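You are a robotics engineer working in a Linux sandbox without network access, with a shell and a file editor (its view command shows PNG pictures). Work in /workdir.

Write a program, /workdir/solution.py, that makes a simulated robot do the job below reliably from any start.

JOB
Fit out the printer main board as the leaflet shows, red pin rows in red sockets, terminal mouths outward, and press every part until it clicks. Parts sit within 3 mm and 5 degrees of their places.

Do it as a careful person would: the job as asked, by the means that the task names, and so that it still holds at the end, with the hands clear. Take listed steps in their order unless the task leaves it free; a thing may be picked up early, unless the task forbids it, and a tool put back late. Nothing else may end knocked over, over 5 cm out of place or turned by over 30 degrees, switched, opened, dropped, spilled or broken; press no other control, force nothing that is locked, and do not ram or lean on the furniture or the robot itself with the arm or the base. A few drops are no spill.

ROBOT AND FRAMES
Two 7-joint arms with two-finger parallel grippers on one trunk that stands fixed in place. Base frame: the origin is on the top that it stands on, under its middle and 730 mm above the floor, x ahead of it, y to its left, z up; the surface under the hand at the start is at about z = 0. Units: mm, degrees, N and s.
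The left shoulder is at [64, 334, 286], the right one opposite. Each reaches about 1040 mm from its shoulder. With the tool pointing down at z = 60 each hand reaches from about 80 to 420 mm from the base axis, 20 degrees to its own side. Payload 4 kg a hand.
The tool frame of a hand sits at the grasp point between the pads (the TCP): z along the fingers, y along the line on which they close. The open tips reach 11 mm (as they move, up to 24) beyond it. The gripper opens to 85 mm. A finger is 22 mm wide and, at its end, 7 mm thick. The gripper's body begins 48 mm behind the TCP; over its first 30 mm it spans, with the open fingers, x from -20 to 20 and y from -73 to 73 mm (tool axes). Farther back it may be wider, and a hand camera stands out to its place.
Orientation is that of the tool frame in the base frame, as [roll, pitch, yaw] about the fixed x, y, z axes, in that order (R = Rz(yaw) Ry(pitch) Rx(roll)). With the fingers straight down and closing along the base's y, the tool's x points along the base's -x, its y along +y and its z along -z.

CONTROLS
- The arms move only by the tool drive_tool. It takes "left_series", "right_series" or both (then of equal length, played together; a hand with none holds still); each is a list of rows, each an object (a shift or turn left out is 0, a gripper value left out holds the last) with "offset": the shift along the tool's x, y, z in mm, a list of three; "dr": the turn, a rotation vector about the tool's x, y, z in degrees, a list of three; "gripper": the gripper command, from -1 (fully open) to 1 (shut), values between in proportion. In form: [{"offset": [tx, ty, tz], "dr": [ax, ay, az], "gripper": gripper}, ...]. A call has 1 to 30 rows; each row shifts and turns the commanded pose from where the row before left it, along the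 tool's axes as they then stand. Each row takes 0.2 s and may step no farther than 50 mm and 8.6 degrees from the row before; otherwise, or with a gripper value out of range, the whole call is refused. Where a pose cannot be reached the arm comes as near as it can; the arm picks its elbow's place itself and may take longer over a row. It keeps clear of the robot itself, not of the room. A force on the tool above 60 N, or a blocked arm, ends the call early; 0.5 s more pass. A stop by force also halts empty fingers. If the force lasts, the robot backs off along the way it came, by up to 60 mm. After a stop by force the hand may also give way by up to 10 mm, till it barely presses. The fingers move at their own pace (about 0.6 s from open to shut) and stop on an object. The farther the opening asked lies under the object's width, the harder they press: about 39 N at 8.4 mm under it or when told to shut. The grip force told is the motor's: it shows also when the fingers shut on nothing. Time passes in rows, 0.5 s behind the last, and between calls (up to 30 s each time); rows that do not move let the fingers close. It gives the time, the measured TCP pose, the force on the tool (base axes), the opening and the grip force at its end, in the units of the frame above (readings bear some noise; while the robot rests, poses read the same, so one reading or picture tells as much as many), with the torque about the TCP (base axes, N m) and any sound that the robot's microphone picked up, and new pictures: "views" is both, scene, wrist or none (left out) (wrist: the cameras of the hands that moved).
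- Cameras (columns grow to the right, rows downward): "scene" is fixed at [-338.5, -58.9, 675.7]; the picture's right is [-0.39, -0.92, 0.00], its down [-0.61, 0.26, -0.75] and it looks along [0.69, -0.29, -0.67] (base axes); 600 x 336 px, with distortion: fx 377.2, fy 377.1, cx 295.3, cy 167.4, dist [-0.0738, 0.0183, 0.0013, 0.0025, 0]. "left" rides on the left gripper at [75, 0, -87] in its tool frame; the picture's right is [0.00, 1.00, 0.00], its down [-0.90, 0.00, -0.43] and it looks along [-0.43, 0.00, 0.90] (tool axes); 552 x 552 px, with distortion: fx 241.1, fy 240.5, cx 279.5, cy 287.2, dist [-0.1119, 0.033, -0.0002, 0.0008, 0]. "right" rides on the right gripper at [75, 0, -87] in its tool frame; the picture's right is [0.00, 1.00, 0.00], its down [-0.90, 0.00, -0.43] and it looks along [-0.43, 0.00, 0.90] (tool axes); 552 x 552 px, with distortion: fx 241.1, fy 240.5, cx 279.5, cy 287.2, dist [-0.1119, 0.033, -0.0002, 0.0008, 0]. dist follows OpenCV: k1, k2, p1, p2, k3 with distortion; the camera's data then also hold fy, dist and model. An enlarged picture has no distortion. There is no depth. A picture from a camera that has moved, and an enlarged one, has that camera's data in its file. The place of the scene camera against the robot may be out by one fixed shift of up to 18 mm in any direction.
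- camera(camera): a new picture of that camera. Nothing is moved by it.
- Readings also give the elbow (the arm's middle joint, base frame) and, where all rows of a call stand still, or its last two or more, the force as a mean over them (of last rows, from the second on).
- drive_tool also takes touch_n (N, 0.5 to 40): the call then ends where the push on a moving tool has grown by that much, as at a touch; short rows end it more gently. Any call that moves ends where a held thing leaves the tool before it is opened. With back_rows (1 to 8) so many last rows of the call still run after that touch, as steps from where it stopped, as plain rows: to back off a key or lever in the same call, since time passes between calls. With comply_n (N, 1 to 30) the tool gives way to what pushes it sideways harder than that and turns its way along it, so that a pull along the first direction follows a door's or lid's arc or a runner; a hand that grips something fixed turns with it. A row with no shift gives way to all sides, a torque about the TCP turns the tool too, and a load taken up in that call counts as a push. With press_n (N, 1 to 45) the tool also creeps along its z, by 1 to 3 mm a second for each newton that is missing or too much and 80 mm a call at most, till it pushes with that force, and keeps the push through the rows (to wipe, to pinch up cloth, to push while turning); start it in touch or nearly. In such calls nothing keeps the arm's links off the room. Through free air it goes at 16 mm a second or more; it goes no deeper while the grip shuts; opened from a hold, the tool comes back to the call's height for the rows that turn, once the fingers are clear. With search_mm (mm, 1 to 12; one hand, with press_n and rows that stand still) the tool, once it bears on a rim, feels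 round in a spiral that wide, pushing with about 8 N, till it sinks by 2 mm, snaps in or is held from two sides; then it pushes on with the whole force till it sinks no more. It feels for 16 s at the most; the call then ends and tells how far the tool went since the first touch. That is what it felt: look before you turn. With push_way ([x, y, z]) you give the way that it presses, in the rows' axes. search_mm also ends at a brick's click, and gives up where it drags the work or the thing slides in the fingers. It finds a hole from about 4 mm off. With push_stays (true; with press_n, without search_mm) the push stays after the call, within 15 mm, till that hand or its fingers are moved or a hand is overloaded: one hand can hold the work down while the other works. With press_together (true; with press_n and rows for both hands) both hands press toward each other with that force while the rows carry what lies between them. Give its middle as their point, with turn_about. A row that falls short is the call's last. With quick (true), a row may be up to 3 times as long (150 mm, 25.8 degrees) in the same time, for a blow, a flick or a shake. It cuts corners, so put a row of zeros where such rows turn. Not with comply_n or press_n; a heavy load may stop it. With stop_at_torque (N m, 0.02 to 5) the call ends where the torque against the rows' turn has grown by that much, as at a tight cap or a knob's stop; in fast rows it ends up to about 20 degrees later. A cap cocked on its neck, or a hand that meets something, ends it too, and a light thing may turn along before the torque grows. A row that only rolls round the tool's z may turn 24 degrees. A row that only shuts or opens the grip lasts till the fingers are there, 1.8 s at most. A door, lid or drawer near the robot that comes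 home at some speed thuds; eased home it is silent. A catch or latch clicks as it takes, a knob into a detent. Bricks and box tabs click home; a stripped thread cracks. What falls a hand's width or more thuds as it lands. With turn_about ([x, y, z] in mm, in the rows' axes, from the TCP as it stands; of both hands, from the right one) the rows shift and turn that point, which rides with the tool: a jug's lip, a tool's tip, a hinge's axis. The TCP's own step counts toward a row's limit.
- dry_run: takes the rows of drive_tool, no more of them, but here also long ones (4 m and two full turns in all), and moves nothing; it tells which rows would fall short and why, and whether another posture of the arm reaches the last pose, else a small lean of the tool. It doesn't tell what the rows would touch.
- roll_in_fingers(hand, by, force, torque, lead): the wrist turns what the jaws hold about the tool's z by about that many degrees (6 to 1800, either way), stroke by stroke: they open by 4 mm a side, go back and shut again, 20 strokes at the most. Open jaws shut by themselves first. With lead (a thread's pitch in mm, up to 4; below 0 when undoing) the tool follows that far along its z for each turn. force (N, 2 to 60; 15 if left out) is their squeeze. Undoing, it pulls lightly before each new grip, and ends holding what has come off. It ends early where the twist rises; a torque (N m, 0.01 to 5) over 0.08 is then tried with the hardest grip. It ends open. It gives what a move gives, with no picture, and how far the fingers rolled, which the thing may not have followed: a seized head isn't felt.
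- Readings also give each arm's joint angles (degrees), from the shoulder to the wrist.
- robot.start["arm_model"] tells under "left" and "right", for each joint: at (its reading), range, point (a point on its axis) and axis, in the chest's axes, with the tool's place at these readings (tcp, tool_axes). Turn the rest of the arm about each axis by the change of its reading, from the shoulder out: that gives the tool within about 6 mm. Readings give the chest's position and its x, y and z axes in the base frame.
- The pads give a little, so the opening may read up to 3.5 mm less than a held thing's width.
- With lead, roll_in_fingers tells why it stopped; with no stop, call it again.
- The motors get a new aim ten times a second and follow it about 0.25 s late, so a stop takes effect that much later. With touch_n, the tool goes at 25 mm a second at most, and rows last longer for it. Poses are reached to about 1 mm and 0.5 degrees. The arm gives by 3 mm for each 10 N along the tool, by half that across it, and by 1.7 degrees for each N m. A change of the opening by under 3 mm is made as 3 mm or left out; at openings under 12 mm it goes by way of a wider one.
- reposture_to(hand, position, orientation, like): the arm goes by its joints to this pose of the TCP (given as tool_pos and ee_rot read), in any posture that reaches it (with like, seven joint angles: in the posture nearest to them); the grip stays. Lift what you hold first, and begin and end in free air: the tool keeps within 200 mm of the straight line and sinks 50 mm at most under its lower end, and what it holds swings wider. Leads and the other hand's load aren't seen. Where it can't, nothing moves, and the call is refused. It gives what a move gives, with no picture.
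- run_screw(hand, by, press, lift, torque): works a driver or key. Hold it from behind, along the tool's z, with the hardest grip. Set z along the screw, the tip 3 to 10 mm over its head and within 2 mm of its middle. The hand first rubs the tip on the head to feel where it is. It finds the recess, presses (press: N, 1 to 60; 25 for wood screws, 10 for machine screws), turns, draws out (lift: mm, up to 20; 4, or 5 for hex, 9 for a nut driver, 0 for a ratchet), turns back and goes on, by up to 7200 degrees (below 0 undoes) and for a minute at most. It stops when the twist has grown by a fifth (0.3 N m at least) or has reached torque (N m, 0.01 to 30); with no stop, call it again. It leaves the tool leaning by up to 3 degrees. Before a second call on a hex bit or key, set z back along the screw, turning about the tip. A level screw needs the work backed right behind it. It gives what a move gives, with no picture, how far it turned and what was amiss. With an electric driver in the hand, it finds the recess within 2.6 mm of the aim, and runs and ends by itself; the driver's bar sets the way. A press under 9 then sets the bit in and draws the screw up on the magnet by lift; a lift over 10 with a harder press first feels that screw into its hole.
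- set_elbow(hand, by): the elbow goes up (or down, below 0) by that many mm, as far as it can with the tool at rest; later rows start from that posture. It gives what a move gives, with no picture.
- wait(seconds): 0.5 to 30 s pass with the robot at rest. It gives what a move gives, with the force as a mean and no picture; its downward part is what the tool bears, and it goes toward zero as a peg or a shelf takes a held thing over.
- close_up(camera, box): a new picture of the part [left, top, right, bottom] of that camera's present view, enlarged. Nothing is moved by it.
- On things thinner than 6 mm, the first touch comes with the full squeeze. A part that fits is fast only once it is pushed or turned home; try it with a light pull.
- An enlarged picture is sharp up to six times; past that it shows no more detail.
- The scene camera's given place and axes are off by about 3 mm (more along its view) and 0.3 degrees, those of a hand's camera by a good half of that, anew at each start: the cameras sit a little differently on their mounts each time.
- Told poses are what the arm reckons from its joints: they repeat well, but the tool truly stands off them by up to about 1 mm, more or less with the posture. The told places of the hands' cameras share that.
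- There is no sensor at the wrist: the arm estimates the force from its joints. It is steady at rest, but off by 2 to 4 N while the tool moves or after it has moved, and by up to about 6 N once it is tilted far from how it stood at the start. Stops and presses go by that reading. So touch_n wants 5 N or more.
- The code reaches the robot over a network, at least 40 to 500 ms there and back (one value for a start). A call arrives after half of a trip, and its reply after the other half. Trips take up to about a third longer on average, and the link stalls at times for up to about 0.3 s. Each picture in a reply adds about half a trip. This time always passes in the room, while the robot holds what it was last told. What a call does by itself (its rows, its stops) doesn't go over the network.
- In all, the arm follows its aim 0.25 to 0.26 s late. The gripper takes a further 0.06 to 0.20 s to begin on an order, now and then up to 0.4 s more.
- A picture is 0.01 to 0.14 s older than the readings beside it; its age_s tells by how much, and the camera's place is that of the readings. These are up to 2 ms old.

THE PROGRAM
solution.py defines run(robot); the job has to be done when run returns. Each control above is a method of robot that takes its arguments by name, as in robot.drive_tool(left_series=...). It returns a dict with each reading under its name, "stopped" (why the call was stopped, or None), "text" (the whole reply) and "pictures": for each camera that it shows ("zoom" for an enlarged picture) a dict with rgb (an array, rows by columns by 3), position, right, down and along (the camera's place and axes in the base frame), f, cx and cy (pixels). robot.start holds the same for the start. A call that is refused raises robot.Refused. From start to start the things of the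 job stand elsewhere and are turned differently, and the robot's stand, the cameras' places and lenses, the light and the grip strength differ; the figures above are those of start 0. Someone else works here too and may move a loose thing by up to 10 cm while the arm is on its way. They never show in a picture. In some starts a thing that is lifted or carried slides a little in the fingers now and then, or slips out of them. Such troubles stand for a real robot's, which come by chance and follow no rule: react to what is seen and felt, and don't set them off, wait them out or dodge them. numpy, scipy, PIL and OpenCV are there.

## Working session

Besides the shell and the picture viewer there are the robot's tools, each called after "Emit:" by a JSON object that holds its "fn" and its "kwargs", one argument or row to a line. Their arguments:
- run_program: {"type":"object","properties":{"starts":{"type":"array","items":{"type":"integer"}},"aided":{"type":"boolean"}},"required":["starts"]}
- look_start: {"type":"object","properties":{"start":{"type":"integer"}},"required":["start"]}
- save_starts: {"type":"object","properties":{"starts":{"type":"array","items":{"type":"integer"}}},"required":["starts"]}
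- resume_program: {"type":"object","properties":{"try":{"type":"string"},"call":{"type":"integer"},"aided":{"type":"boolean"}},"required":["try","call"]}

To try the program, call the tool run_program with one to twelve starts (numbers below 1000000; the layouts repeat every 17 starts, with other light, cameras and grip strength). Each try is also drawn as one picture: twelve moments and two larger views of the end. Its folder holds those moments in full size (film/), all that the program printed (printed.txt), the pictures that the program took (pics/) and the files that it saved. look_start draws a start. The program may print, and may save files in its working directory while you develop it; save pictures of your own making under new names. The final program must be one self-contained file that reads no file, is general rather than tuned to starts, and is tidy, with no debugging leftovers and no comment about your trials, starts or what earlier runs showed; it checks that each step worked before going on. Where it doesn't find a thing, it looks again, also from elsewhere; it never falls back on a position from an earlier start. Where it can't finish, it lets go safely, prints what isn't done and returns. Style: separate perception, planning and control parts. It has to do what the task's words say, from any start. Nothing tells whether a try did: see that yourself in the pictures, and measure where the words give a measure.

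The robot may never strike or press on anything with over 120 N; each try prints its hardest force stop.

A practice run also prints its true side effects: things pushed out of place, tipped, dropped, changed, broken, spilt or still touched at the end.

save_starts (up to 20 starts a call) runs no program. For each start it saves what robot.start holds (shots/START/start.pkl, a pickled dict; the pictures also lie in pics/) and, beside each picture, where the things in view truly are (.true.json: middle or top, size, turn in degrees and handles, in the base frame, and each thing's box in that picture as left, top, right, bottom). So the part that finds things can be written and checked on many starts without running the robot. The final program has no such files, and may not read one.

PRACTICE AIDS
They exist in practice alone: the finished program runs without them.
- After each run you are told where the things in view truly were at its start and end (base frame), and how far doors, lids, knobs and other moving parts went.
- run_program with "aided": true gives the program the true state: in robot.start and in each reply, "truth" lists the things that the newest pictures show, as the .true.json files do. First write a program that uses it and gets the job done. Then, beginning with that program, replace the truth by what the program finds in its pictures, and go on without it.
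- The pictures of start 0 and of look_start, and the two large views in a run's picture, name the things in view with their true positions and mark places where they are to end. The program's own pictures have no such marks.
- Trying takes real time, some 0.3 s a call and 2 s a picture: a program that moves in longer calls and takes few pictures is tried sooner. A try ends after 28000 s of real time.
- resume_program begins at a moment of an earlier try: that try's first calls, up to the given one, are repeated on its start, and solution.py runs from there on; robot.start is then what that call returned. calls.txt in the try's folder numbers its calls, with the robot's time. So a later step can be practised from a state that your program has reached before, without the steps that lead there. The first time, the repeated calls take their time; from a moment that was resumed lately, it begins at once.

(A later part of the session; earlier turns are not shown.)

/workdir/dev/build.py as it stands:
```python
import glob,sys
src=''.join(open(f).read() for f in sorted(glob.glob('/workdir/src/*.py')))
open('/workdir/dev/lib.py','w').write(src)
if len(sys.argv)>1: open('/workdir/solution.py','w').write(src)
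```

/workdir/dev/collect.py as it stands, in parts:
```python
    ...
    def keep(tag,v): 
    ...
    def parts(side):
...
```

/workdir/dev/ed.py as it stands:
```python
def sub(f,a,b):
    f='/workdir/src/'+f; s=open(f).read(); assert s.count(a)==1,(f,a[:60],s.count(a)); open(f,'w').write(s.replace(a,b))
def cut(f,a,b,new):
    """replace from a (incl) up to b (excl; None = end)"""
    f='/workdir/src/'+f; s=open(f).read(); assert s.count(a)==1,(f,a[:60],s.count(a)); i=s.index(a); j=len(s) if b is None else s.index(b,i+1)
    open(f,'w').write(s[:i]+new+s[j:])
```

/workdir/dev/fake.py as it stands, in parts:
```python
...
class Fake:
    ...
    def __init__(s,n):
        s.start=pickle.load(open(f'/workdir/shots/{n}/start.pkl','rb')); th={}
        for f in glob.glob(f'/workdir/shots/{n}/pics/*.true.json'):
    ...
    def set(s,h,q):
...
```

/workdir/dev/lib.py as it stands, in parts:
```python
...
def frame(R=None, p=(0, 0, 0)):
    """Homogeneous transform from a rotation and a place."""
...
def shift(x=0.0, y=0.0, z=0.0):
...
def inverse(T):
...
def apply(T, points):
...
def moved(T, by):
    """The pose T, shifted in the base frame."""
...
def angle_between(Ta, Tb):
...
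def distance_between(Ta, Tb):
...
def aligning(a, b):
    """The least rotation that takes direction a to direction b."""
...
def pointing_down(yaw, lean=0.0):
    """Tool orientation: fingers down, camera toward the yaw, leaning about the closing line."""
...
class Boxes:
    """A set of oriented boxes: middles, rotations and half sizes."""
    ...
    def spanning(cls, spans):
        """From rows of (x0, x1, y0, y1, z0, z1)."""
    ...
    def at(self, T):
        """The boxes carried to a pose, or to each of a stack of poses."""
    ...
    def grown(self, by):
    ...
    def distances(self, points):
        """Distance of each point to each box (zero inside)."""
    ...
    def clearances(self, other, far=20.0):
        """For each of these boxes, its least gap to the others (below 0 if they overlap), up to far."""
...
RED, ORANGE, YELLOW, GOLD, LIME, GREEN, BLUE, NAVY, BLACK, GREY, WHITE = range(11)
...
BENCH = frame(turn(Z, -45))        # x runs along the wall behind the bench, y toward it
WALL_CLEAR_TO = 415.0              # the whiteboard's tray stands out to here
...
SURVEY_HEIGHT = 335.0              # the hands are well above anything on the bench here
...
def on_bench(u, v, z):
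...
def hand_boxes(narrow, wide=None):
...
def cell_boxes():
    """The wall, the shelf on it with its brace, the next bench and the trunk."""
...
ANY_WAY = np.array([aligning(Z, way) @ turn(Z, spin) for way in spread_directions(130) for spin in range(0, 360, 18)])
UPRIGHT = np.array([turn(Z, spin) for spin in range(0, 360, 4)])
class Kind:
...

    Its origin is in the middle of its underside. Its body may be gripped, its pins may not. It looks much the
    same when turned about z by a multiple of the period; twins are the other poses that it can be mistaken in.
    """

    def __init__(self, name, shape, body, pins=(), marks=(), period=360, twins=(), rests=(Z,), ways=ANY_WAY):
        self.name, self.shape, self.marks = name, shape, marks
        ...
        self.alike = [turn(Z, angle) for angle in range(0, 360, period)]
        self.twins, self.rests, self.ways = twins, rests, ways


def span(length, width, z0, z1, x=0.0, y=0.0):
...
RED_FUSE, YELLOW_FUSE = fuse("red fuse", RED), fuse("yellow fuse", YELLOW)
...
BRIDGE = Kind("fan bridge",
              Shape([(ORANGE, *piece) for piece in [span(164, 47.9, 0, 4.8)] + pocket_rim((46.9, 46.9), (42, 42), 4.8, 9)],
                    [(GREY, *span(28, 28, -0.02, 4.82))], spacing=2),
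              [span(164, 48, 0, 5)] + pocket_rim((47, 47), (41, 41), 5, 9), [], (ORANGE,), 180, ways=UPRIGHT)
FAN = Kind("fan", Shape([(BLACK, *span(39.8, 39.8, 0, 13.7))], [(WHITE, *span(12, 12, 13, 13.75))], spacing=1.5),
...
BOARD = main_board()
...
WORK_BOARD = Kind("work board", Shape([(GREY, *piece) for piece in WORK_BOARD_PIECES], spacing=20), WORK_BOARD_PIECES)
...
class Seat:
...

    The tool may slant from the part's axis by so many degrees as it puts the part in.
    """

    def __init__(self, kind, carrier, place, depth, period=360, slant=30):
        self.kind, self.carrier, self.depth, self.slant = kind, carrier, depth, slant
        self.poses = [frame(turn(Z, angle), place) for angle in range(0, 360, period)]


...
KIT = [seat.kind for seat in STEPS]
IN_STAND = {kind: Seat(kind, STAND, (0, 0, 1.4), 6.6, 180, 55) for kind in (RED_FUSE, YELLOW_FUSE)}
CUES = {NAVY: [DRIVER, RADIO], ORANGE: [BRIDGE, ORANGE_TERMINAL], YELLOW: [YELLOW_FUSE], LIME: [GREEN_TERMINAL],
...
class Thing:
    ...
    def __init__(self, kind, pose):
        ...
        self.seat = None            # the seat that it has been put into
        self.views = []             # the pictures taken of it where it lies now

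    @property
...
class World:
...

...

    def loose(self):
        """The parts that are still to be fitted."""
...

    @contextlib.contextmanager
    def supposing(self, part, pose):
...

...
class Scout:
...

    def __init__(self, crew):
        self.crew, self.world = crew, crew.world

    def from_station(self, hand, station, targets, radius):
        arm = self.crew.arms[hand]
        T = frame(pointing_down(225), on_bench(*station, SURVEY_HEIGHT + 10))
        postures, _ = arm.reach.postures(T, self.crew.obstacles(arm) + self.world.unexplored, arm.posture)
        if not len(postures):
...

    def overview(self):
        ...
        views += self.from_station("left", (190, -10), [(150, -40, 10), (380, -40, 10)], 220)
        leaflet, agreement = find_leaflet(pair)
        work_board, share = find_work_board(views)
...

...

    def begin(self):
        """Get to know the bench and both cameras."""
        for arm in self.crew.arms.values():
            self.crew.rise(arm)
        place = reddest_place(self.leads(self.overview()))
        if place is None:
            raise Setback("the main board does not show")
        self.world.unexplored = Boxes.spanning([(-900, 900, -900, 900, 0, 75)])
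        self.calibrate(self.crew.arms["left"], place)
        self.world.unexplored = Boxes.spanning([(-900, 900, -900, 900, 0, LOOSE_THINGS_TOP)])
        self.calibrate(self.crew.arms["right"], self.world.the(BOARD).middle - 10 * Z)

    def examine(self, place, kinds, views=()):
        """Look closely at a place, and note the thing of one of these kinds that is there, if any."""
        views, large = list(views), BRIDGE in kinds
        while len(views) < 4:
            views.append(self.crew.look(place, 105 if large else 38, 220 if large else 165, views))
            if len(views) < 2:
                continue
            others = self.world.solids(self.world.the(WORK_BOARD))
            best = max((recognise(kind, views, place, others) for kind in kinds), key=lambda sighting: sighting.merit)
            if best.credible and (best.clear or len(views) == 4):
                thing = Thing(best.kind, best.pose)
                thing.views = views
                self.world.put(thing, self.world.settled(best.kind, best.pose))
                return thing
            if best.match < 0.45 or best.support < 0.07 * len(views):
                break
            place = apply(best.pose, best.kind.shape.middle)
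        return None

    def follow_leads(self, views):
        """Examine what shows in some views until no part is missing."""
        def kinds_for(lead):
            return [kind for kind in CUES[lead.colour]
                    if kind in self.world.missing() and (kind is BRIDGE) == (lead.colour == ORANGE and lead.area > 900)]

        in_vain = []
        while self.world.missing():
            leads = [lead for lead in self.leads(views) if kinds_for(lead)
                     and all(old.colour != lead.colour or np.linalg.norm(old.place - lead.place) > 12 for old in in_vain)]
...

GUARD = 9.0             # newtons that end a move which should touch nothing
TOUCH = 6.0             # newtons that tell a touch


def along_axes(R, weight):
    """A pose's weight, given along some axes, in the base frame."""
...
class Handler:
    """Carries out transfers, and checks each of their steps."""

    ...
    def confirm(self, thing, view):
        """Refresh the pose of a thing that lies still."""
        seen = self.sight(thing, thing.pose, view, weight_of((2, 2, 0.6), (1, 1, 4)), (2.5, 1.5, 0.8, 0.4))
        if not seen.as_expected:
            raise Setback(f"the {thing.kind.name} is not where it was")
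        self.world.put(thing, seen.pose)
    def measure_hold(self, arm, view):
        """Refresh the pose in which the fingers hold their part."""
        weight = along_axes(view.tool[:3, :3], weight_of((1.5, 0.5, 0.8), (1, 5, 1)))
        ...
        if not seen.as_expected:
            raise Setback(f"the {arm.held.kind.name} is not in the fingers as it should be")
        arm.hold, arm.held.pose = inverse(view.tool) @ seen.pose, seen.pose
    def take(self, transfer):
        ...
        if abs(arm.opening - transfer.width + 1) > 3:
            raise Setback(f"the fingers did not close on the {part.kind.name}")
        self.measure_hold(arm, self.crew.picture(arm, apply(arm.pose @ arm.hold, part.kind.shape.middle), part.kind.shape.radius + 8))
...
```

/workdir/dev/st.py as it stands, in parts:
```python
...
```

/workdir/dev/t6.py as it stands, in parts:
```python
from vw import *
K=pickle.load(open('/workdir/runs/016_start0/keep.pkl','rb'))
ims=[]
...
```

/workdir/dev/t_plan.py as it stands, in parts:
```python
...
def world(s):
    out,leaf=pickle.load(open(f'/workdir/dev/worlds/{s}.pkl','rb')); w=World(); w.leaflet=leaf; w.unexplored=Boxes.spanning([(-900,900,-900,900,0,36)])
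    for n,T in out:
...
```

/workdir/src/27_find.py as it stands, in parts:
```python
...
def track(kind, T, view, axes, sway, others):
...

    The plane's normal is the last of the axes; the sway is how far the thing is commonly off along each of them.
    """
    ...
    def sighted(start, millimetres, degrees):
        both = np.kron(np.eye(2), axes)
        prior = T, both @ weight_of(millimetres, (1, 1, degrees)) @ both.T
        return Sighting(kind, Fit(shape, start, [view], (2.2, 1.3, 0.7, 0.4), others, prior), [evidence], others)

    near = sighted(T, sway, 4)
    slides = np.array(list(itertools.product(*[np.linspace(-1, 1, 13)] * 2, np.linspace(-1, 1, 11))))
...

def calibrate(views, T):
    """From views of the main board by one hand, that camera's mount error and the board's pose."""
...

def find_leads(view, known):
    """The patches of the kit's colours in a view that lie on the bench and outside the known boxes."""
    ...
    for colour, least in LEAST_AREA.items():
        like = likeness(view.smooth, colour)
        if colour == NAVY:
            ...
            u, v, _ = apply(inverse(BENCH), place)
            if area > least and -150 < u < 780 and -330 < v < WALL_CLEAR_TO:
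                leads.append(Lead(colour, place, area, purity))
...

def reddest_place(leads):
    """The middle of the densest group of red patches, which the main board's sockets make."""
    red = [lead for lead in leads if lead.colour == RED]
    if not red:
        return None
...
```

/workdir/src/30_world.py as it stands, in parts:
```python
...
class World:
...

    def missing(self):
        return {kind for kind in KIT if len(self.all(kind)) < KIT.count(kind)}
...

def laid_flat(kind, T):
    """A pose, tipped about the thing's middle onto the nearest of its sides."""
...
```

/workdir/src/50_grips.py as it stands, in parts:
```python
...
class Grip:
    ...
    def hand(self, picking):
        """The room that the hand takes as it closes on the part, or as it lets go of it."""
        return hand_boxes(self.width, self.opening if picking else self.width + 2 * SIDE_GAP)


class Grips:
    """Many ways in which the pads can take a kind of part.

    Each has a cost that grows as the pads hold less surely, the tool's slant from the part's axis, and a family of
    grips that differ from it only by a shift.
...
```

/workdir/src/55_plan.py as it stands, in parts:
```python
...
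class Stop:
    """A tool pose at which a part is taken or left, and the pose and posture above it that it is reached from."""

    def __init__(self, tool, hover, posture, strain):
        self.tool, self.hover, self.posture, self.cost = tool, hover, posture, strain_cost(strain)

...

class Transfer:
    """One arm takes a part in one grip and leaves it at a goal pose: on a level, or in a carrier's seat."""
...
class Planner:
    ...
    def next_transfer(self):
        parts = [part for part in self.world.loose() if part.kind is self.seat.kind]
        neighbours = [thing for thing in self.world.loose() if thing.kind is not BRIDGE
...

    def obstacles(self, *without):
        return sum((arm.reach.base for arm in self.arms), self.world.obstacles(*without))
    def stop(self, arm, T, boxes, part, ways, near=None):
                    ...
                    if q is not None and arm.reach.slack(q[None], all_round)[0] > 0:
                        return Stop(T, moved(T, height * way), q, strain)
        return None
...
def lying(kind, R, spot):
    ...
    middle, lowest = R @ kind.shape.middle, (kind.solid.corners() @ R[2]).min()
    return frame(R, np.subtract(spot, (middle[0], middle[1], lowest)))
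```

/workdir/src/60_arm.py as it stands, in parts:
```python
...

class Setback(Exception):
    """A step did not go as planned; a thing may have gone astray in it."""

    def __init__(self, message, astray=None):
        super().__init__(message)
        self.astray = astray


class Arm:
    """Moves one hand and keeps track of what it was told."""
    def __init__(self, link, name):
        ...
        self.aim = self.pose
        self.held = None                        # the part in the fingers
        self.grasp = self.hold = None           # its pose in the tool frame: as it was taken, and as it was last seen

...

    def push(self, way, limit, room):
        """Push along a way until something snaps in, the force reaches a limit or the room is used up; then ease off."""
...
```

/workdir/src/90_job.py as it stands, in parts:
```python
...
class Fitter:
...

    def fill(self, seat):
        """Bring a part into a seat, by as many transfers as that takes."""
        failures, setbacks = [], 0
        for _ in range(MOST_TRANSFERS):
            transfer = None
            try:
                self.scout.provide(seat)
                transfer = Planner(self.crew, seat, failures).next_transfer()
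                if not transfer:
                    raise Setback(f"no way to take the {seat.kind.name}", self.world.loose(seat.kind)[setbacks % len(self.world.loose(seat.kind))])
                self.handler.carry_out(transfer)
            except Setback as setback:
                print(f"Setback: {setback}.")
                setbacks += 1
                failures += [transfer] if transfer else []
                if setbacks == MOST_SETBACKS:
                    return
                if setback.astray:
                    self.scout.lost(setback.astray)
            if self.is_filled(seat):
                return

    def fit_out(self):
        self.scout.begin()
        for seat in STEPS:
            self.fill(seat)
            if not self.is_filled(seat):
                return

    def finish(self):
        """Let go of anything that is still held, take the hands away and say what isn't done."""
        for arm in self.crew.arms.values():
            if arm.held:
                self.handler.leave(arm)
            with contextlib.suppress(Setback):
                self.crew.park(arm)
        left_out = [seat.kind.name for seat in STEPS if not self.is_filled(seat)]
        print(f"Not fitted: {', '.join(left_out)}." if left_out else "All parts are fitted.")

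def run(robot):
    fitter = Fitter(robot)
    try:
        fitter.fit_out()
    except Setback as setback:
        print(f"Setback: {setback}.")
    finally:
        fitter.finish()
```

```bash
cd /workdir && cat > /tmp/e2.py <<'EOF'
import sys; sys.path.insert(0,'/workdir/dev')
from ed import *
sub('12_parts.py','''    same when turned about z by a multiple of the period; twins are the other poses that it can be mistaken in.
''','''    same when turned about z by a multiple of the period; twins are the other poses that it can be mistaken in.
    Finger tips press it home on the middle of its top, unless it has other press points.
''')
sub('12_parts.py','''rests=(Z,), ways=ANY_WAY):''','''rests=(Z,), ways=ANY_WAY, press_points=None):''')
sub('12_parts.py','''        self.twins, self.rests, self.ways = twins, rests, ways
''','''        self.twins, self.rests, self.ways = twins, rests, ways
        self.press_points = press_points or [shape.high * Z]
''')
sub('12_parts.py','''(ORANGE,), 180, ways=UPRIGHT)''','''(ORANGE,), 180, ways=UPRIGHT,
              press_points=[(-55, 0, 5), (55, 0, 5)])''')
sub('12_parts.py','''    def __init__(self, kind, carrier, place, depth, period=360, slant=30):
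        self.kind, self.carrier, self.depth, self.slant = kind, carrier, depth, slant
''','''    def __init__(self, kind, carrier, place, depth, period=360, slant=30, snaps=1):
        self.kind, self.carrier, self.depth, self.slant, self.snaps = kind, carrier, depth, slant, snaps
''')
sub('12_parts.py','''6.6, 180, 55) for kind in (RED_FUSE''','''6.6, 180, 55, 0) for kind in (RED_FUSE''')
sub('12_parts.py','''    The tool may slant from the part's axis by so many degrees as it puts the part in.''','''    The tool may slant from the part's axis by so many degrees as it puts the part in, and so many snaps tell that it is home.''')
cut('30_world.py','    def loose(self)','    @contextlib','''    def loose(self, *kinds):
        """The parts that are still to be fitted, or those of some kinds."""
        return [thing for thing in self.things if thing.kind in (kinds or KIT) and not thing.seat]

''')
sub('30_world.py','''    def obstacles(self''','''    def lookalikes(self, colours):
        """The known things, but of the large ones, on which a part may have fallen, only the pieces of some colours."""
        large = [thing for thing in self.things if thing.kind in (BOARD, BRIDGE)]
        return sum((thing.kind.shape.boxes[np.isin(thing.kind.shape.colours, colours)].at(thing.pose) for thing in large),
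                   self.solids(self.the(WORK_BOARD), *large))

    def obstacles(self''')
sub('30_world.py','''        self.views = []             # the pictures taken of it where it lies now
''','')
sub('55_plan.py','''[part for part in self.world.loose() if part.kind is self.seat.kind]''','''self.world.loose(self.seat.kind)''')
cut('55_plan.py','        self.tool, self.hover, self.posture, self.cost','class Transfer','''        self.tool, self.way, self.height, self.posture, self.cost = tool, way, height, posture, strain_cost(strain)


''')
sub('55_plan.py','''    """A tool pose at which a part is taken or left, and the pose and posture above it that it is reached from."""

    def __init__(self, tool, hover, posture, strain):''','''    """A tool pose at which a part is taken or left; it is reached from a posture that lies by a height along a way from it."""

    def __init__(self, tool, way, height, posture, strain):''')
sub('55_plan.py','Stop(T, moved(T, height * way), q, strain)','Stop(T, way, height, q, strain)')
sub('55_plan.py','''np.subtract(spot, (middle[0], middle[1], lowest)))''','''np.subtract(spot, (middle[0], middle[1], lowest)))

''')
cut('27_find.py','def find_leads','        like = likeness(view.smooth, colour)','''def find_leads(view, known, colours):
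    """The patches of some colours in a view that lie on the bench and outside the known boxes."""
    unknown, leads = ~view.covered(view.arms + known), []
    chroma = np.ptp(view.smooth, axis=2)
    for colour in colours:
''')
sub('27_find.py','if area > least and','if area > LEAST_AREA[colour] and')
cut('60_arm.py','class Setback','class Arm','''class Setback(Exception):
    """A step did not go as planned; some things may have gone astray in it."""

    def __init__(self, message, *astray):
        super().__init__(message)
        self.astray = astray


''')
sub('60_arm.py','''        self.held = None                        # the part in the fingers
''','''        self.stop = None                        # the stop at which the hand is down among things
        self.held = None                        # the part in the fingers
''')
sub('60_arm.py','''    def push(self''','''    def approach(self, stop, tool, short=0.0):
        """From a stop's posture, go down to a tool pose near the stop's own, or short of it; tells whether all was free."""
        self.stop = stop
        heights = (stop.height, short) if short < stop.height else (short,)
        return not any(self.slide(moved(tool, height * stop.way), 4, touch_n=GUARD) for height in heights)

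    def withdraw(self):
        """If the hand is down at a stop, take it straight back up; tells whether it got there in one go."""
        stop, self.stop = self.stop, None
        if stop is None:
            return True
        above = moved(self.aim, max(stop.height + (stop.tool - self.aim)[:3, 3] @ stop.way, 0) * stop.way)
        if self.slide(above, 8):
            self.slide(above, 8)
            return False
        return True

    def push(self''')
sub('60_arm.py','''class Setback''','''GUARD = 9.0             # newtons that end a move which should touch nothing
TOUCH = 6.0             # newtons that tell a touch


class Setback''')
cut('70_scout.py','    def __init__(self, crew)','    def from_station','''    def __init__(self, crew):
        self.crew, self.world = crew, crew.world
        self.astray = []            # things that are not where they were last seen
        self.rounds = 0             # how often the whole bench has been looked over

''')
sub('70_scout.py','''        T = frame(pointing_down(225), on_bench(*station, SURVEY_HEIGHT + 10))
''','''        aside = np.array([(0, 0), (30, -35), (-30, -20)][self.rounds % 3])
        T = frame(pointing_down(225), on_bench(*(station + aside), SURVEY_HEIGHT + 10))
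''')
cut('70_scout.py','        leaflet, agreement = find_leaflet','    def calibrate','''        self.rounds += 1
        if not self.world.the(WORK_BOARD):
            leaflet, agreement = find_leaflet(pair)
            work_board, share = find_work_board(views)
            if agreement < 0.3 or share < 0.2:
                raise Setback("the leaflet or the work board does not show")
            self.world.leaflet = leaflet_boxes(leaflet)
            self.world.things += [Thing(WORK_BOARD, work_board)] + [Thing(STAND, work_board @ shift(*at)) for at in STAND_PLACES]
        return views

    def leads(self, views, colour, closely=False):
        """Patches of a colour that nothing known accounts for; those on top of the large things count only if asked."""
        things = (self.world.lookalikes([colour, GREEN] if colour == LIME else [colour]) if closely
                  else self.world.solids(self.world.the(WORK_BOARD)))
        return [lead for view in views for lead in find_leads(view, cell_boxes() + self.world.leaflet + things.grown(3), colour)]

''')
cut('27_find.py','def find_leads','def reddest_place','''def find_leads(view, known, colour):
    """The patches of a colour in a view that lie on the bench and outside the known boxes."""
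    like, chroma, leads = likeness(view.smooth, colour), np.ptp(view.smooth, axis=2), []
    if colour == NAVY:
        like = np.maximum(like, likeness(view.smooth, BLUE))
    mask = ((like > 0.6) & ~view.covered(view.arms + known)).astype(np.uint8)
    if colour in (BLACK, LIME):
        mask = cv2.morphologyEx(mask, cv2.MORPH_OPEN, np.ones((5, 5)))
    count, labels, sizes, centres = cv2.connectedComponentsWithStats(mask)
    purity = np.maximum(0.12 - chroma, 0) if colour == BLACK else chroma
    purities = np.bincount(labels.ravel(), purity.ravel() ** 2, count) / np.maximum(sizes[:, cv2.CC_STAT_AREA], 1)
    for pixels, centre, purity in zip(sizes[1:, cv2.CC_STAT_AREA], centres[1:], purities[1:]):
        place = view.on_level(centre, 16)
        area = pixels / view.scale(place) ** 2
        u, v, _ = apply(inverse(BENCH), place)
        if area > LEAST_AREA[colour] and -150 < u < 780 and -330 < v < WALL_CLEAR_TO:
            leads.append(Lead(colour, place, area, purity))
    return leads


''')
cut('27_find.py','def reddest_place','    if not red:','''def densest_place(red):
    """The middle of the densest group of red patches, which the main board's sockets make."""
''')
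cut('70_scout.py','    def begin(self)',None,'''    def begin(self):
        """Get to know the bench and both cameras, and find the parts."""
        views = self.overview()
        place = densest_place(self.leads(views, RED))
        if place is None:
            raise Setback("the main board does not show")
        self.world.unexplored = Boxes.spanning([(-900, 900, -900, 900, 0, 75)])
        self.calibrate(self.crew.arms["left"], place)
        self.world.unexplored = Boxes.spanning([(-900, 900, -900, 900, 0, LOOSE_THINGS_TOP)])
        self.calibrate(self.crew.arms["right"], self.world.the(BOARD).middle - 10 * Z)
        self.follow_leads(views)

    def examine(self, place, kinds, closely=False):
        """Look at a place from several sides, and note the part of one of these kinds that is there, if any."""
        views, large = [], BRIDGE in kinds
        others = (self.world.lookalikes([mark for kind in kinds for mark in kind.marks]) if closely
                  else self.world.solids(self.world.the(WORK_BOARD)))
        while len(views) < 4:
            try:
                views.append(self.crew.look(place, 105 if large else 38, 220 if large else 165, views))
            except Setback:
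                break
            if len(views) < 2:
                continue
            best = max((recognise(kind, views, place, others) for kind in kinds), key=lambda sighting: sighting.merit)
            if best.credible and (len(views) == 4 or best.clear and (best.sure or len(views) == 3)):
                self.world.put(Thing(best.kind, best.pose), self.world.settled(best.kind, best.pose))
                return True
            if best.match < 0.45 or best.support < 0.07 * len(views):
                break
            place = apply(best.pose, best.kind.shape.middle)
        return False

    def follow_leads(self, views, closely=False):
        """Examine what shows in some views until no part is missing."""
        def kinds_for(lead):
            return [kind for kind in CUES[lead.colour]
                    if kind in self.world.missing() and (kind is BRIDGE) == (lead.colour == ORANGE and lead.area > 900)]

        in_vain = []
        while self.world.missing() and len(in_vain) < 12:
            tries = {colour: sum(old.colour == colour for old in in_vain) for colour in CUES if self.world.missing() & set(CUES[colour])}
            leads = (lead for colour in sorted(tries, key=tries.get)
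                     for lead in sorted(self.leads(views, colour, closely), key=lambda lead: -lead.strength)
                     if kinds_for(lead) and all(old.colour != colour or np.linalg.norm(old.place - lead.place) > 12 for old in in_vain))
            lead = next(leads, None)
            if lead is None:
                return
            if not self.examine(lead.place, kinds_for(lead), closely):
                in_vain.append(lead)

    def find_part(self, part):
        """Look for a part around the place where it went astray."""
        place = np.append(part.middle[:2], min(part.middle[2], 30))
        views = []
        for distance in (270, 320):
            views.append(self.crew.look(place, distance * 0.6, distance, views, slant=10))
            self.follow_leads(views[-1:], True)
            if part.kind not in self.world.missing():
                return
        self.examine(place, [part.kind], True)

    def find_carrier(self, carrier):
        """Find the main board, or the bridge on it, anew."""
        views = []
        for distance in (230, 270, 210):
            views.append(self.crew.look(carrier.middle, 130, distance, views))
        seen = recognise(carrier.kind, views, carrier.middle)
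        if not seen.as_expected:
            raise Setback(f"the {carrier.kind.name} does not show", carrier)
        board = self.world.the(BOARD)
        pose = min((seen.pose @ frame(R) for R in carrier.kind.alike), key=lambda T: angle_between(T, carrier.pose))
        self.world.put(board, pose @ inverse(carrier.pose) @ board.pose)

    def note_astray(self, things):
        for thing in things:
            if thing in self.world.loose():
                self.world.things.remove(thing)
            self.astray.append(thing)

    def provide(self, kind):
        """Find again what has gone astray, and see that a loose part of a kind is known."""
        while self.astray:
            thing = self.astray.pop(0)
            if thing not in self.world.things:
                self.find_part(thing)
            elif thing.kind is not STAND:
                self.find_carrier(thing)
        if not self.world.loose(kind):
            self.follow_leads(self.overview(), True)
        if not self.world.loose(kind):
            raise Setback(f"no {kind.name} shows")
''')
EOF
python3 /tmp/e2.py && cat > src/80_handler.py <<'EOF'


# ======================================================================
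# Control: handling one part
# ======================================================================

PUSH_IN_GRIP, PUSH_WITH_TIPS = 38.0, 50.0
LINED_UP = 1.15         # a part's lower corners may be so far beside their places as it is pushed in
NUDGES = ((0, 0), (0, 0), (0.8, 0), (-0.8, 0))      # across the seat, for one try after another


def misplacement(kind, T):
    """For a part at the pose T in its seat's frame: how far its lower corners are beside their places, and its height."""
    corners = np.array(list(itertools.product((-1, 1), (-1, 1), [0]))) * kind.shape.high
    return np.linalg.norm((apply(T, corners) - corners)[:, :2], axis=1).max(), T[2, 3]


class Handler:
    """Carries out transfers, and checks each of their steps."""

    def __init__(self, crew):
        self.crew, self.world = crew, crew.world

    def carry_out(self, transfer):
        arm = transfer.arm
        self.come_to(transfer)
        try:
            self.take(transfer)
            for q in transfer.way:
                arm.swing(q)
            if transfer.seat:
                self.insert(transfer)
            else:
                self.set_down(transfer)
        except Setback as setback:
            arm.withdraw()
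            if arm.held:
                self.put_back(transfer)
            raise Setback(str(setback), *setback.astray, transfer.part)

    def sight(self, thing, T, view, axes, sway):
        others = self.world.solids(thing, self.world.the(WORK_BOARD))
        others = others[others.distances(apply(T, thing.kind.shape.middle))[0] < thing.kind.shape.radius + 60]
        return track(thing.kind, T, view, axes, sway, others)

    def confirm(self, thing, view):
        """Refresh the pose of a thing that lies still."""
        seen = self.sight(thing, thing.pose, view, np.eye(3), (2, 2, 0.6))
        if not seen.as_expected:
            raise Setback(f"the {thing.kind.name} is not where it was", thing)
        self.world.put(thing, seen.pose)

    def look_at(self, arm, thing):
        self.confirm(thing, self.crew.picture(arm, thing.middle, thing.kind.shape.radius + 14))

    def measure_hold(self, arm, view):
        """Refresh the pose in which the fingers hold their part."""
        seen = self.sight(arm.held, view.tool @ arm.grasp, view, view.tool[:3, [2, 0, 1]], (0.8, 1.5, 0.5))
        if not seen.as_expected:
            raise Setback(f"the {arm.held.kind.name} is not in the fingers as it should be")
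        arm.hold, arm.held.pose = inverse(view.tool) @ seen.pose, seen.pose
        if distance_between(arm.hold, arm.grasp) > 3 or angle_between(arm.hold, arm.grasp) > 8:
            arm.grasp = arm.hold

    def check_room(self, transfer, tool):
        """The hand has to fit in at the put also if the part has slid in the fingers."""
        if transfer.grip.hand(False).at(tool).clearances(self.world.obstacles(transfer.part)).min() < -1.2:
            raise Setback(f"the {transfer.part.kind.name} has slid too far in the fingers")

    def come_to(self, transfer):
        """Bring the hand above the part, opened just enough, and see that the part is still there."""
        arm, opening = transfer.arm, transfer.grip.opening
        if arm.opening > opening + 3:
            arm.set_opening(opening)
        self.crew.travel(arm, transfer.pick.posture)
        if abs(arm.opening - opening) > 1:
            arm.set_opening(opening)
        self.look_at(arm, transfer.part)

    def take(self, transfer):
        arm, part, grip = transfer.arm, transfer.part, transfer.grip
        tool = part.pose @ grip.tool
        arm.approach(transfer.pick, tool)
        if distance_between(arm.pose, tool) > 3:
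            raise Setback(f"something is in the way to the {part.kind.name}")
        arm.set_opening(0)
        if not (grip.width - 4.5 if grip.square else 1.5) < arm.opening < grip.width + 2.5:
            arm.set_opening(grip.opening)
            raise Setback(f"the fingers did not close on the {part.kind.name}")
        arm.held, arm.grasp = part, grip.squeezed(inverse(arm.pose) @ part.pose, part.kind.shape.middle)
        arm.hold = arm.grasp
        if not arm.withdraw():
            raise Setback(f"the {part.kind.name} did not come up with the fingers")

    def let_go(self, arm):
        arm.held.pose, arm.held = arm.pose @ arm.hold, None
        arm.set_opening(arm.opening + 2 * SIDE_GAP + 1)
        arm.withdraw()

    def lower(self, arm, stop, tool):
        """Bring the held part down toward a tool pose until it bears on something, and leave it there."""
        if arm.approach(stop, tool, 5):
            arm.slide(moved(arm.aim, -13 * Z), 1, touch_n=TOUCH)
        self.let_go(arm)

    def put_back(self, transfer):
        """After a setback, leave the part where it was taken from, unless the fingers have lost it."""
        arm = transfer.arm
        arm.set_opening(0)
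        if arm.opening > 1.5:
            with contextlib.suppress(Setback):
                self.crew.move(arm, transfer.pick.posture)
                self.lower(arm, transfer.pick, transfer.pick.tool)
        if arm.held:
            self.leave(arm)

    def leave(self, arm):
        """Leave whatever the fingers hold on what lies below them."""
        arm.set_opening(0)
        if arm.opening > 1.5:
            depth = arm.body().at(arm.aim).corners()[:, 2].min()
            arm.stop = Stop(moved(arm.aim, -depth * Z), Z, depth, arm.posture, 0)
            arm.slide(moved(arm.aim, -(depth + 8) * Z), 3, touch_n=TOUCH)
        self.let_go(arm)

    def set_down(self, transfer):
        arm, part, tool = transfer.arm, transfer.part, transfer.put.tool
        if transfer.grip.square:
            self.measure_hold(arm, self.crew.picture(arm, apply(arm.pose @ arm.hold, part.kind.shape.middle), part.kind.shape.radius + 12))
            tool = transfer.goal @ inverse(arm.hold)
            self.check_room(transfer, tool)
        self.lower(arm, transfer.put, tool)
        part.pose = self.world.settled(part.kind, laid_flat(part.kind, part.pose))
        self.look_at(arm, part)

    def picture_at_seat(self, arm, place, part, carrier):
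        return self.crew.picture(arm, place, max(part.kind.shape.radius + 20, min(carrier.kind.shape.radius, 55)))

    def gauge(self, transfer, place):
        """See the held part and its carrier in one picture; gives the part's pose in the frame of its seat."""
        arm, part, carrier = transfer.arm, transfer.part, transfer.carrier
        part.pose = arm.pose @ arm.hold
        view = self.picture_at_seat(arm, (part.middle + apply(carrier.pose, place[:3, 3])) / 2, part, carrier)
        self.measure_hold(arm, view)
        self.confirm(carrier, view)
        return inverse(carrier.pose @ place) @ part.pose

    def enter(self, transfer, place):
        """Bring the held part down into the mouth of its seat; gives how far it is still above home."""
        arm, seat, carrier = transfer.arm, transfer.seat, transfer.carrier
        for nudge in NUDGES:
            self.gauge(transfer, place)
            tool = carrier.pose @ place @ shift(*nudge) @ inverse(arm.hold)
            self.check_room(transfer, tool)
            if arm.approach(transfer.put, tool, seat.depth + 12):
                arm.slide(moved(tool, -7 * transfer.put.way), 1, touch_n=TOUCH)
            aside, height = misplacement(seat.kind, self.gauge(transfer, place))
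            if aside < LINED_UP and height < seat.depth + 1:
                return height
            arm.withdraw()
        raise Setback(f"the {seat.kind.name} does not go into its seat")

    def insert(self, transfer):
        """Put the held part into its seat and push it home: in the grip first, then if need be with the finger tips."""
        arm, part, seat, carrier, link = transfer.arm, transfer.part, transfer.seat, transfer.carrier, self.crew.link
        place, snaps = inverse(carrier.pose) @ transfer.goal, link.snaps
        height = self.enter(transfer, place)
        if link.snaps == snaps:
            arm.push(-transfer.put.way, PUSH_IN_GRIP if seat.snaps else TOUCH, height + 3)
        self.let_go(arm)
        aside, height = self.inspect(arm, part, carrier, place)
        for point in part.kind.press_points:
            if link.snaps < snaps + seat.snaps and aside < 2 and height < seat.depth:
                aside, height = self.inspect(self.press(part, point, height), part, carrier, place)
        if aside > 2.5 or height > (2 if link.snaps >= snaps + seat.snaps else 0.5):
            raise Setback(f"the {part.kind.name} is not home in its seat")
        if seat.snaps:
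            part.pose, part.seat = carrier.pose @ place, seat

    def inspect(self, arm, part, carrier, place):
        """How far a part that stands free in its seat is beside its place, and how far above home."""
        view = self.picture_at_seat(arm, part.middle, part, carrier)
        self.confirm(carrier, view)
        seen = self.sight(part, part.pose, view, carrier.pose[:3, [2, 0, 1]], (2, 1, 1))
        if not seen.as_expected:
            raise Setback(f"the {part.kind.name} did not stay in its seat")
        part.pose = seen.pose
        return misplacement(part.kind, inverse(carrier.pose @ place) @ part.pose)

    def press(self, part, point, height):
        """Press a part home with the tips of the shut fingers; gives the arm that did."""
        found = Planner(self.crew, None).press_stop(part, point)
        if not found:
            raise Setback(f"no room to press the {part.kind.name}")
        arm, stop = found
        self.crew.travel(arm, stop.posture)
        arm.set_opening(0)
        before = part.pose
        self.look_at(arm, part)
        tool = part.pose @ inverse(before) @ stop.tool
        if arm.approach(stop, tool, 5):
            arm.slide(moved(tool, -8 * stop.way), 1, touch_n=TOUCH)
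            arm.push(-stop.way, PUSH_WITH_TIPS, height + 3)
        arm.withdraw()
        return arm
EOF
python3 - <<'EOF'
import sys; sys.path.insert(0,'/workdir/dev')
from ed import *
sub('50_grips.py','''        return hand_boxes(self.width, self.opening if picking else self.width + 2 * SIDE_GAP)
''','''        return hand_boxes(self.width, self.opening if picking else self.width + 2 * SIDE_GAP)

    def squeezed(self, hold, middle):
        """The pose in the tool frame that a part takes as the pads close on it: square with them, and midway between."""
        R = aligning(hold[:3, :3] @ self.hold[1, :3], Y) @ hold[:3, :3]
        return frame(R, np.where(Y, apply(self.hold, middle), apply(hold, middle)) - R @ middle)
''')
cut('90_job.py','    def fill(self','    def finish','''    def fill(self, seat):
        """Bring a part into a seat, by as many transfers as that takes."""
        failures, setbacks = [], 0
        for _ in range(MOST_TRANSFERS):
            transfer = None
            try:
                self.scout.provide(seat.kind)
                transfer = Planner(self.crew, seat, failures).next_transfer()
                if not transfer:
                    raise Setback(f"there is no way to take the {seat.kind.name}", *self.world.loose(seat.kind))
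                self.handler.carry_out(transfer)
            except Setback as setback:
                print(f"Setback: {setback}.")
                self.scout.note_astray(setback.astray)
                failures, setbacks = failures + [transfer] * bool(transfer), setbacks + 1
            if self.is_filled(seat) or setbacks == MOST_SETBACKS:
                return

    def survey(self):
        for arm in self.crew.arms.values():
            self.crew.rise(arm)
        for _ in range(3):
            try:
                self.scout.begin()
                return True
            except Setback as setback:
                print(f"Setback: {setback}.")
        return False

    def fit_out(self):
        """Fill the seats in the leaflet's order, as far as that can be done."""
        for seat in STEPS if self.survey() else ():
            self.fill(seat)
            if not self.is_filled(seat):
                return

''')
cut('90_job.py','def run(robot)',None,'''def run(robot):
    fitter = Fitter(robot)
    try:
        fitter.fit_out()
    finally:
        fitter.finish()
''')
sub('70_scout.py','''        for thing in things:
            if thing in''','''        for thing in dict.fromkeys(things):
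            if thing in''')
EOF
python3 dev/build.py && cd dev && export OMP_NUM_THREADS=1 && python3 -m pyflakes lib.py; time python3 t_plan.py 0
```

```text
0 steppe t0 l w13 s0 -0>0 board c2.8 p3/120 1s
0 steppe t0 l w13 s0 0>-0 board c2.5 p2/120 0s
0 steppe t104 l w20 s45 59>-39 [219  80] c13.8 p3/120 3s | t0 l w13 s0 0>0 board c2.7 p2/120 0s
0 steppe t104 l w20 s105 -1>-1 [229  75] c23.1 p1/84 2s | t104 l w20 s75 -29>63 [239  43] c15.9 p2/90 8s | t0 l w13 s0 -0>0 board c2.4 p3/120 0s
0 steppe t180 l w15 s142 -37>35 [226  70] c26.3 p2/118 10s | t107 l w15 s68 -40>62 [200  22] c14.0 p4/122 1s | t0 l w13 s0 -0>0 board c2.8 p3/120 0s
0 radio  t0 l w34 s8 -8>-7 board c4.3 p1/84 1s
0 red fu t87 l w19 s38 49>-38 board c13.5 p3/120 2s
0 yellow t87 l w19 s82 4>-2 [228  77] c29.8 p1/79 2s | t87 r w19 s23 64>-23 stand c19.9 p0/-1 4s | t0 l w5 s8 8>7 board c3.7 p3/120 0s
0 green  t90 r w24 s45 -45>45 [220  81] c10.4 p2/120 2s | t0 l w24 s0 -0>-0 board c2.4 p2/120 0s
0 orange t90 l w14 s75 -15>63 [142  62] c13.5 p4/120 2s | t0 l w14 s0 -0>-0 board c2.7 p2/120 0s
0 fan br t0 l w48 s0 0>-0 board c2.3 p2/114 1s
0 fan t24 r w40 s23 34>22 ridge c6.6 p2/112 3s
0 transfers 21 time 43 worst 10
python3.13: No module named pyflakes

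real	0m44.290s
user	0m43.314s
sys	0m0.796s
```

```bash
cd /workdir && df -h . | tail -1 && du -sh runs && python3 - <<'EOF'
import sys; sys.path.insert(0,'/workdir/dev')
from ed import *
cut('80_handler.py','def misplacement','class Handler','')
sub('30_world.py','''def laid_flat''','''def misplacement(kind, T):
    """For a part at the pose T in its seat's frame: how far its lower corners are beside their places, and its height."""
    corners = np.array(list(itertools.product((-1, 1), (-1, 1), [0]))) * kind.shape.high
    return np.linalg.norm((apply(T, corners) - corners)[:, :2], axis=1).max(), T[2, 3]


def laid_flat''')
sub('30_world.py','''    def missing(self)''','''    def note_if_home(self, seat, highest):
        """Count a loose part as fitted if it is at its place in a seat, and no higher above it than given."""
        for part, pose in itertools.product(self.loose(seat.kind), seat.poses):
            home = self.the(seat.carrier).pose @ pose
            aside, height = misplacement(seat.kind, inverse(home) @ part.pose)
            if aside < 2.5 and -2.5 < height < highest:
                part.pose, part.seat = home, seat

    def missing(self)''')
cut('80_handler.py','        if aside > 2.5 or height >','    def inspect','''        if seat.snaps:
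            self.world.note_if_home(seat, 2 if link.snaps > snaps else 0.5)
        if not (part.seat or self.world.stand_of(part)):
            raise Setback(f"the {part.kind.name} is not home in its seat")

''')
sub('90_job.py','''        failures, setbacks = [], 0
''','''        failures, setbacks, snaps = [], 0, self.crew.link.snaps
''')
sub('90_job.py','''                self.scout.provide(seat.kind)
''','''                self.scout.provide(seat.kind)
                if self.crew.link.snaps > snaps:
                    self.world.note_if_home(seat, 2)
                if self.is_filled(seat):
                    return
''')
EOF
cat > dev/go.py <<'EOF'
"""dev runner: the real program with logging"""
import sys; sys.path.insert(0,'/workdir/dev')
from log import *
from t_plan import desc
import copy,traceback
def which(robot):
    for n in range(17):
        s=pickle.load(open(f'/workdir/shots/{n}/start.pkl','rb'))
        if np.allclose(s['left_tool_pos'],robot.start['left_tool_pos'],atol=0.3) and np.allclose(s['right_tool_pos'],robot.start['right_tool_pos'],atol=0.3): return n
def slim(v):
    v=copy.copy(v); v.__dict__.pop('smooth',None); v.rgb=cv2.imencode('.jpg',v.rgb,[1,97])[1]; return v
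def go(robot,plans={},go_on=True):
    f=Fitter(robot); s=which(robot); c=f.crew; steps=STEPS
    if s in plans:
        w,c=restore(robot,s); f.world,f.crew=w,c; f.scout,f.handler=Scout(c),Handler(c); steps=[STEPS[i] for i in plans[s]]
        f.survey=lambda:[c.rise(a) for a in c.arms.values()]
    tr=Trace(c); tap=Tap(c.link); keep=open('keep.pkl','wb')
    def dump(*x): pickle.dump((tr.n,)+x,keep); keep.flush()
    track0,rec0,mis0,next0,fill0,init0=lib.track,lib.recognise,lib.misplacement,Planner.next_transfer,f.fill,Setback.__init__
    def track(kind,T,view,axes,sway,others):
        r=track0(kind,T,view,axes,sway,others); dump('track',kind.name,T,slim(view),axes,sway,others,r.pose,r.match,r.support)
        tr.say('track',kind.name,'m %.2f s %.2f'%(r.match,r.support),'' if r.as_expected else 'FAIL','step',pose6(inverse(T)@r.pose),tap.err(kind,r.pose) if kind is not STAND else ''); return r
    def rec(kind,views,place,others=Boxes()):
        r=rec0(kind,views,place,others); dump('rec',kind.name,place,[slim(v) for v in views],others,r.pose,r.match,r.support)
        tr.say('rec',kind.name,len(views),bench(place),'m %.2f s %.2f'%(r.match,r.support),r.clear,tap.err(kind,r.pose)); return r
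    def mis(kind,T):
        r=mis0(kind,T)
        if r[0]<15 and abs(r[1])<30: tr.say('rel',pose6(T),'aside %.2f'%r[0])
        return r
    def nxt(p):
        t0=time.process_time(); t=next0(p); tr.say('PLAN',p.seat.kind.name,t and t.part.kind.name,t and desc(t),t and bench(t.part.middle),'%.0fs'%(time.process_time()-t0))
        dump('plan',STEPS.index(p.seat),[(x.kind.name,x.pose,x.seat and STEPS.index(x.seat)) for x in f.world.things],f.world.leaflet); return t
    def init(e,m,*a): init0(e,m,*a); tr.say('SETBACK',m)
    lib.track,lib.recognise,lib.misplacement,Planner.next_transfer,Setback.__init__=track,rec,mis,nxt,init
    try:
        if f.survey():
            for seat in steps:
                if seat.carrier is BRIDGE and not f.is_filled(STEPS[-2]): break
                f.fill(seat); tr.say('SEAT',seat.kind.name,f.is_filled(seat))
                if not f.is_filled(seat) and not go_on: break
    except Exception: tr.say(traceback.format_exc()); print(traceback.format_exc()[-600:])
    finally: f.finish()
    print('layout',s,'calls',tr.n,'t %.0f cpu %.0f real %.0f'%(c.link.readings['t'],time.process_time(),time.time()-tr.t0))
EOF
cat > solution.py <<'EOF'
import sys; sys.path.insert(0,'/workdir/dev')
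from go import go
def run(robot): go(robot,{0:[8,9,10,11],6:[6,7],13:[5,10,11],9:[0,1,2]})
EOF
python3 dev/build.py && cd dev && cat > t14.py <<'EOF'
from st import *
import time
for s in (0,6,9,13):
    st,w=state(s); wb=w.the(WORK_BOARD).pose
    for v in st['stand']:
        for p in STAND_PLACES:
            T=wb@shift(*p)
            if not v.inside(v.project(T[:3,3]),40): continue
            t0=time.time(); r=track(STAND,T,v,np.eye(3),(2,2,0.6),Boxes()); print(s,'m %.2f s %.2f'%(r.match,r.support),(inverse(T)@r.pose)[:3,3],eul(inverse(T)@r.pose),'%.2f'%(time.time()-t0))
    for t in w.loose():
        v=t.views[-1]
        for d in ((0,0,0),(5,-3,15)):
            T=moved(nudged(t.pose,np.array([0,0,0,0,0,np.radians(d[2])*min(1,15/t.kind.shape.radius)]),t.middle),(d[0],d[1],0))
            t0=time.time(); r=track(t.kind,T,v,np.eye(3),(2,2,0.6),Boxes()); print('   ',t.kind.name[:6],'m %.2f s %.2f'%(r.match,r.support),'%.1f %.1f'%(distance_between(r.pose,t.pose),angle_between(r.pose,t.pose)),'%.2f'%(time.time()-t0),end='')
        print()
EOF
OMP_NUM_THREADS=1 python3 t14.py
```

```text
/dev/vda        252G  3.4G   78G   5% /
1.6G	runs
0 m 0.58 s 0.46 [-0.06  1.04 -0.12] [-0.98 -0.58  0.47] 0.10
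0 m 0.93 s 0.70 [-0.05  0.36 -0.17] [ 1.61 -1.75 -1.21] 0.08
0 m 0.96 s 0.71 [ 0.04  0.41 -0.02] [2.72 0.17 0.14] 0.04
    fan br m 0.95 s 0.91 0.3 0.3 0.07    fan br m 0.95 s 0.91 0.4 0.3 0.08
    radio  m 0.82 s 0.65 0.3 0.4 0.14    radio  m 0.82 s 0.66 0.4 0.4 0.14
    steppe m 0.90 s 0.78 0.1 0.2 0.12    steppe m 0.89 s 0.78 0.1 0.2 0.12
    steppe m 0.91 s 0.77 0.1 0.3 0.08    steppe m 0.91 s 0.77 0.1 0.3 0.13
    steppe m 0.91 s 0.86 0.4 1.5 0.06    steppe m 0.91 s 0.86 0.3 1.5 0.10
    steppe m 0.80 s 0.69 0.3 0.1 0.10    steppe m 0.80 s 0.69 0.4 0.1 0.18
    steppe m 0.75 s 0.52 0.1 0.2 0.18    steppe m 0.75 s 0.53 0.1 0.2 0.12
    yellow m 0.99 s 0.83 0.8 1.2 0.06    yellow m 0.99 s 0.84 0.8 1.2 0.06
    fan m 0.97 s 0.99 0.1 0.5 0.06    fan m 0.97 s 0.99 0.1 0.5 0.06
    orange m 0.98 s 0.93 0.4 0.6 0.06    orange m 0.98 s 0.93 0.5 0.6 0.07
    green  m 0.97 s 0.77 0.2 0.7 0.10    green  m 0.97 s 0.77 0.2 0.6 0.06
    red fu m 0.97 s 0.94 0.9 1.3 0.06    red fu m 0.97 s 0.94 0.9 1.3 0.06
6 m 0.59 s 0.53 [-0.25  0.21  0.02] [-0.48 -0.63  0.51] 0.07
6 m 0.80 s 0.34 [-0.43 -1.46 -0.72] [-2.26  1.12 -0.39] 0.07
6 m 0.91 s 0.61 [-0.77 -0.1  -0.13] [1.   0.63 0.17] 0.07
    fan br m 0.95 s 0.91 0.4 0.3 0.05    fan br m 0.94 s 0.92 0.4 0.3 0.08
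    steppe m 0.89 s 0.78 0.1 0.3 0.08    steppe m 0.88 s 0.79 0.2 0.3 0.13
    steppe m 0.82 s 0.74 0.2 0.2 0.09    steppe m 0.82 s 0.74 0.2 0.2 0.15
    radio  m 0.79 s 0.65 0.2 0.1 0.09    radio  m 0.79 s 0.65 0.2 0.1 0.15
    steppe m 0.91 s 0.82 0.3 0.2 0.08    steppe m 0.91 s 0.82 0.3 0.2 0.13
    steppe m 0.90 s 0.73 0.2 0.3 0.08    steppe m 0.90 s 0.73 0.2 0.3 0.14
    steppe m 0.87 s 0.81 0.3 0.2 0.07    steppe m 0.87 s 0.81 0.2 0.2 0.12
    yellow m 0.98 s 0.86 0.8 0.7 0.04    yellow m 0.98 s 0.86 0.8 0.7 0.06
    orange m 1.00 s 0.84 0.8 0.8 0.04    orange m 1.00 s 0.84 0.8 0.8 0.06
    fan m 0.84 s 0.74 0.8 1.9 0.04    fan m 0.84 s 0.74 0.8 1.7 0.06
    green  m 0.94 s 0.84 0.3 0.7 0.04    green  m 0.94 s 0.85 0.3 0.7 0.06
    red fu m 0.67 s 0.76 1.0 1.9 0.04    red fu m 0.67 s 0.76 1.1 1.9 0.06
9 m 0.84 s 0.67 [ 0.35 -0.47 -0.07] [ 0.39 -0.46 -0.35] 0.07
9 m 0.87 s 0.77 [ 0.65 -0.77  0.1 ] [-4.62  0.07  0.03] 0.06
9 m 0.67 s 0.42 [-1.31  0.04 -0.2 ] [0.17 3.76 0.18] 0.06
    fan br m 0.92 s 0.89 0.5 0.4 0.06    fan br m 0.91 s 0.89 0.6 0.4 0.11
    steppe m 0.87 s 0.74 0.5 0.5 0.10    steppe m 0.86 s 0.74 0.5 0.5 0.13
    steppe m 0.89 s 0.90 0.3 0.3 0.09    steppe m 0.89 s 0.90 0.3 0.3 0.15
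    steppe m 0.91 s 0.75 0.6 0.8 0.08    steppe m 0.91 s 0.75 0.6 0.5 0.14
    steppe m 0.89 s 0.80 0.7 0.6 0.07    steppe m 0.89 s 0.80 0.7 0.6 0.12
    radio  m 0.88 s 0.68 0.4 1.7 0.08    radio  m 0.88 s 0.68 0.4 1.8 0.13
    steppe m 0.90 s 0.69 0.3 0.6 0.08    steppe m 0.90 s 0.69 0.3 0.6 0.14
    yellow m 0.98 s 0.73 0.2 1.6 0.04    yellow m 0.98 s 0.74 0.3 1.7 0.06
    orange m 0.98 s 0.81 0.4 0.9 0.04    orange m 0.99 s 0.79 0.4 0.8 0.06
    fan m 0.95 s 0.75 0.4 0.9 0.04    fan m 0.95 s 0.75 0.3 0.9 0.05
    green  m 0.87 s 0.77 0.6 1.4 0.04    green  m 0.87 s 0.77 0.6 1.4 0.07
    red fu m 0.92 s 0.80 0.2 1.2 0.04    red fu m 0.92 s 0.80 0.2 1.2 0.06
13 m 0.81 s 0.65 [-0.34  0.59 -0.27] [ 1.65 -1.73 -1.2 ] 0.07
13 m 0.56 s 0.48 [-0.15  1.12 -0.1 ] [-0.33 -0.54  0.62] 0.07
13 m 0.90 s 0.84 [ 0.38  0.12 -0.01] [-4.6   0.76 -0.2 ] 0.06
    fan br m 0.92 s 0.86 0.1 0.4 0.05    fan br m 0.92 s 0.86 0.2 0.4 0.09
    steppe m 0.92 s 0.87 0.3 0.4 0.09    steppe m 0.93 s 0.87 0.3 0.5 0.16
    steppe m 0.87 s 0.77 0.4 0.2 0.08    steppe m 0.88 s 0.76 0.4 0.2 0.14
    radio  m 0.74 s 0.68 0.1 0.2 0.09    radio  m 0.74 s 0.68 0.1 0.2 0.15
    steppe m 0.82 s 0.67 0.1 0.2 0.09    steppe m 0.82 s 0.67 0.1 0.2 0.15
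    steppe m 0.90 s 0.78 0.4 0.1 0.09    steppe m 0.89 s 0.78 0.4 0.1 0.15
    yellow m 0.95 s 0.72 0.1 0.5 0.04    yellow m 0.95 s 0.70 0.1 0.5 0.06
    green  m 0.93 s 0.70 0.9 2.6 0.05    green  m 0.93 s 0.69 0.9 2.7 0.08
    fan m 0.94 s 0.81 0.9 0.7 0.05    fan m 0.95 s 0.80 0.9 0.7 0.06
    steppe m 0.77 s 0.64 0.2 0.3 0.09    steppe m 0.76 s 0.64 0.2 0.3 0.14
```

```bash
cd /workdir && python3 - <<'EOF'
import sys; sys.path.insert(0,'/workdir/dev')
from ed import *
sub('27_find.py','''the sway is how far the thing is commonly off along each of them.''','''the sway is how far the thing is commonly off along each of them,
    and by how many degrees it tips out of the plane.''')
sub('27_find.py','weight_of(millimetres, (1, 1, degrees))','weight_of(millimetres, (sway[3], sway[3], degrees))')
sub('27_find.py','near = sighted(T, sway, 4)','near = sighted(T, sway[:3], 4)')
sub('80_handler.py','np.eye(3), (2, 2, 0.6))','np.eye(3), (2, 2, 0.3, 0.05) if thing.kind is STAND else (2, 2, 0.6, 1))')
sub('80_handler.py','(0.8, 1.5, 0.5))','(0.8, 1.5, 0.5, 1))')
sub('80_handler.py','(2, 1, 1))','(2, 1, 1, 2))')
EOF
python3 dev/build.py
```

```text
(no output)
```

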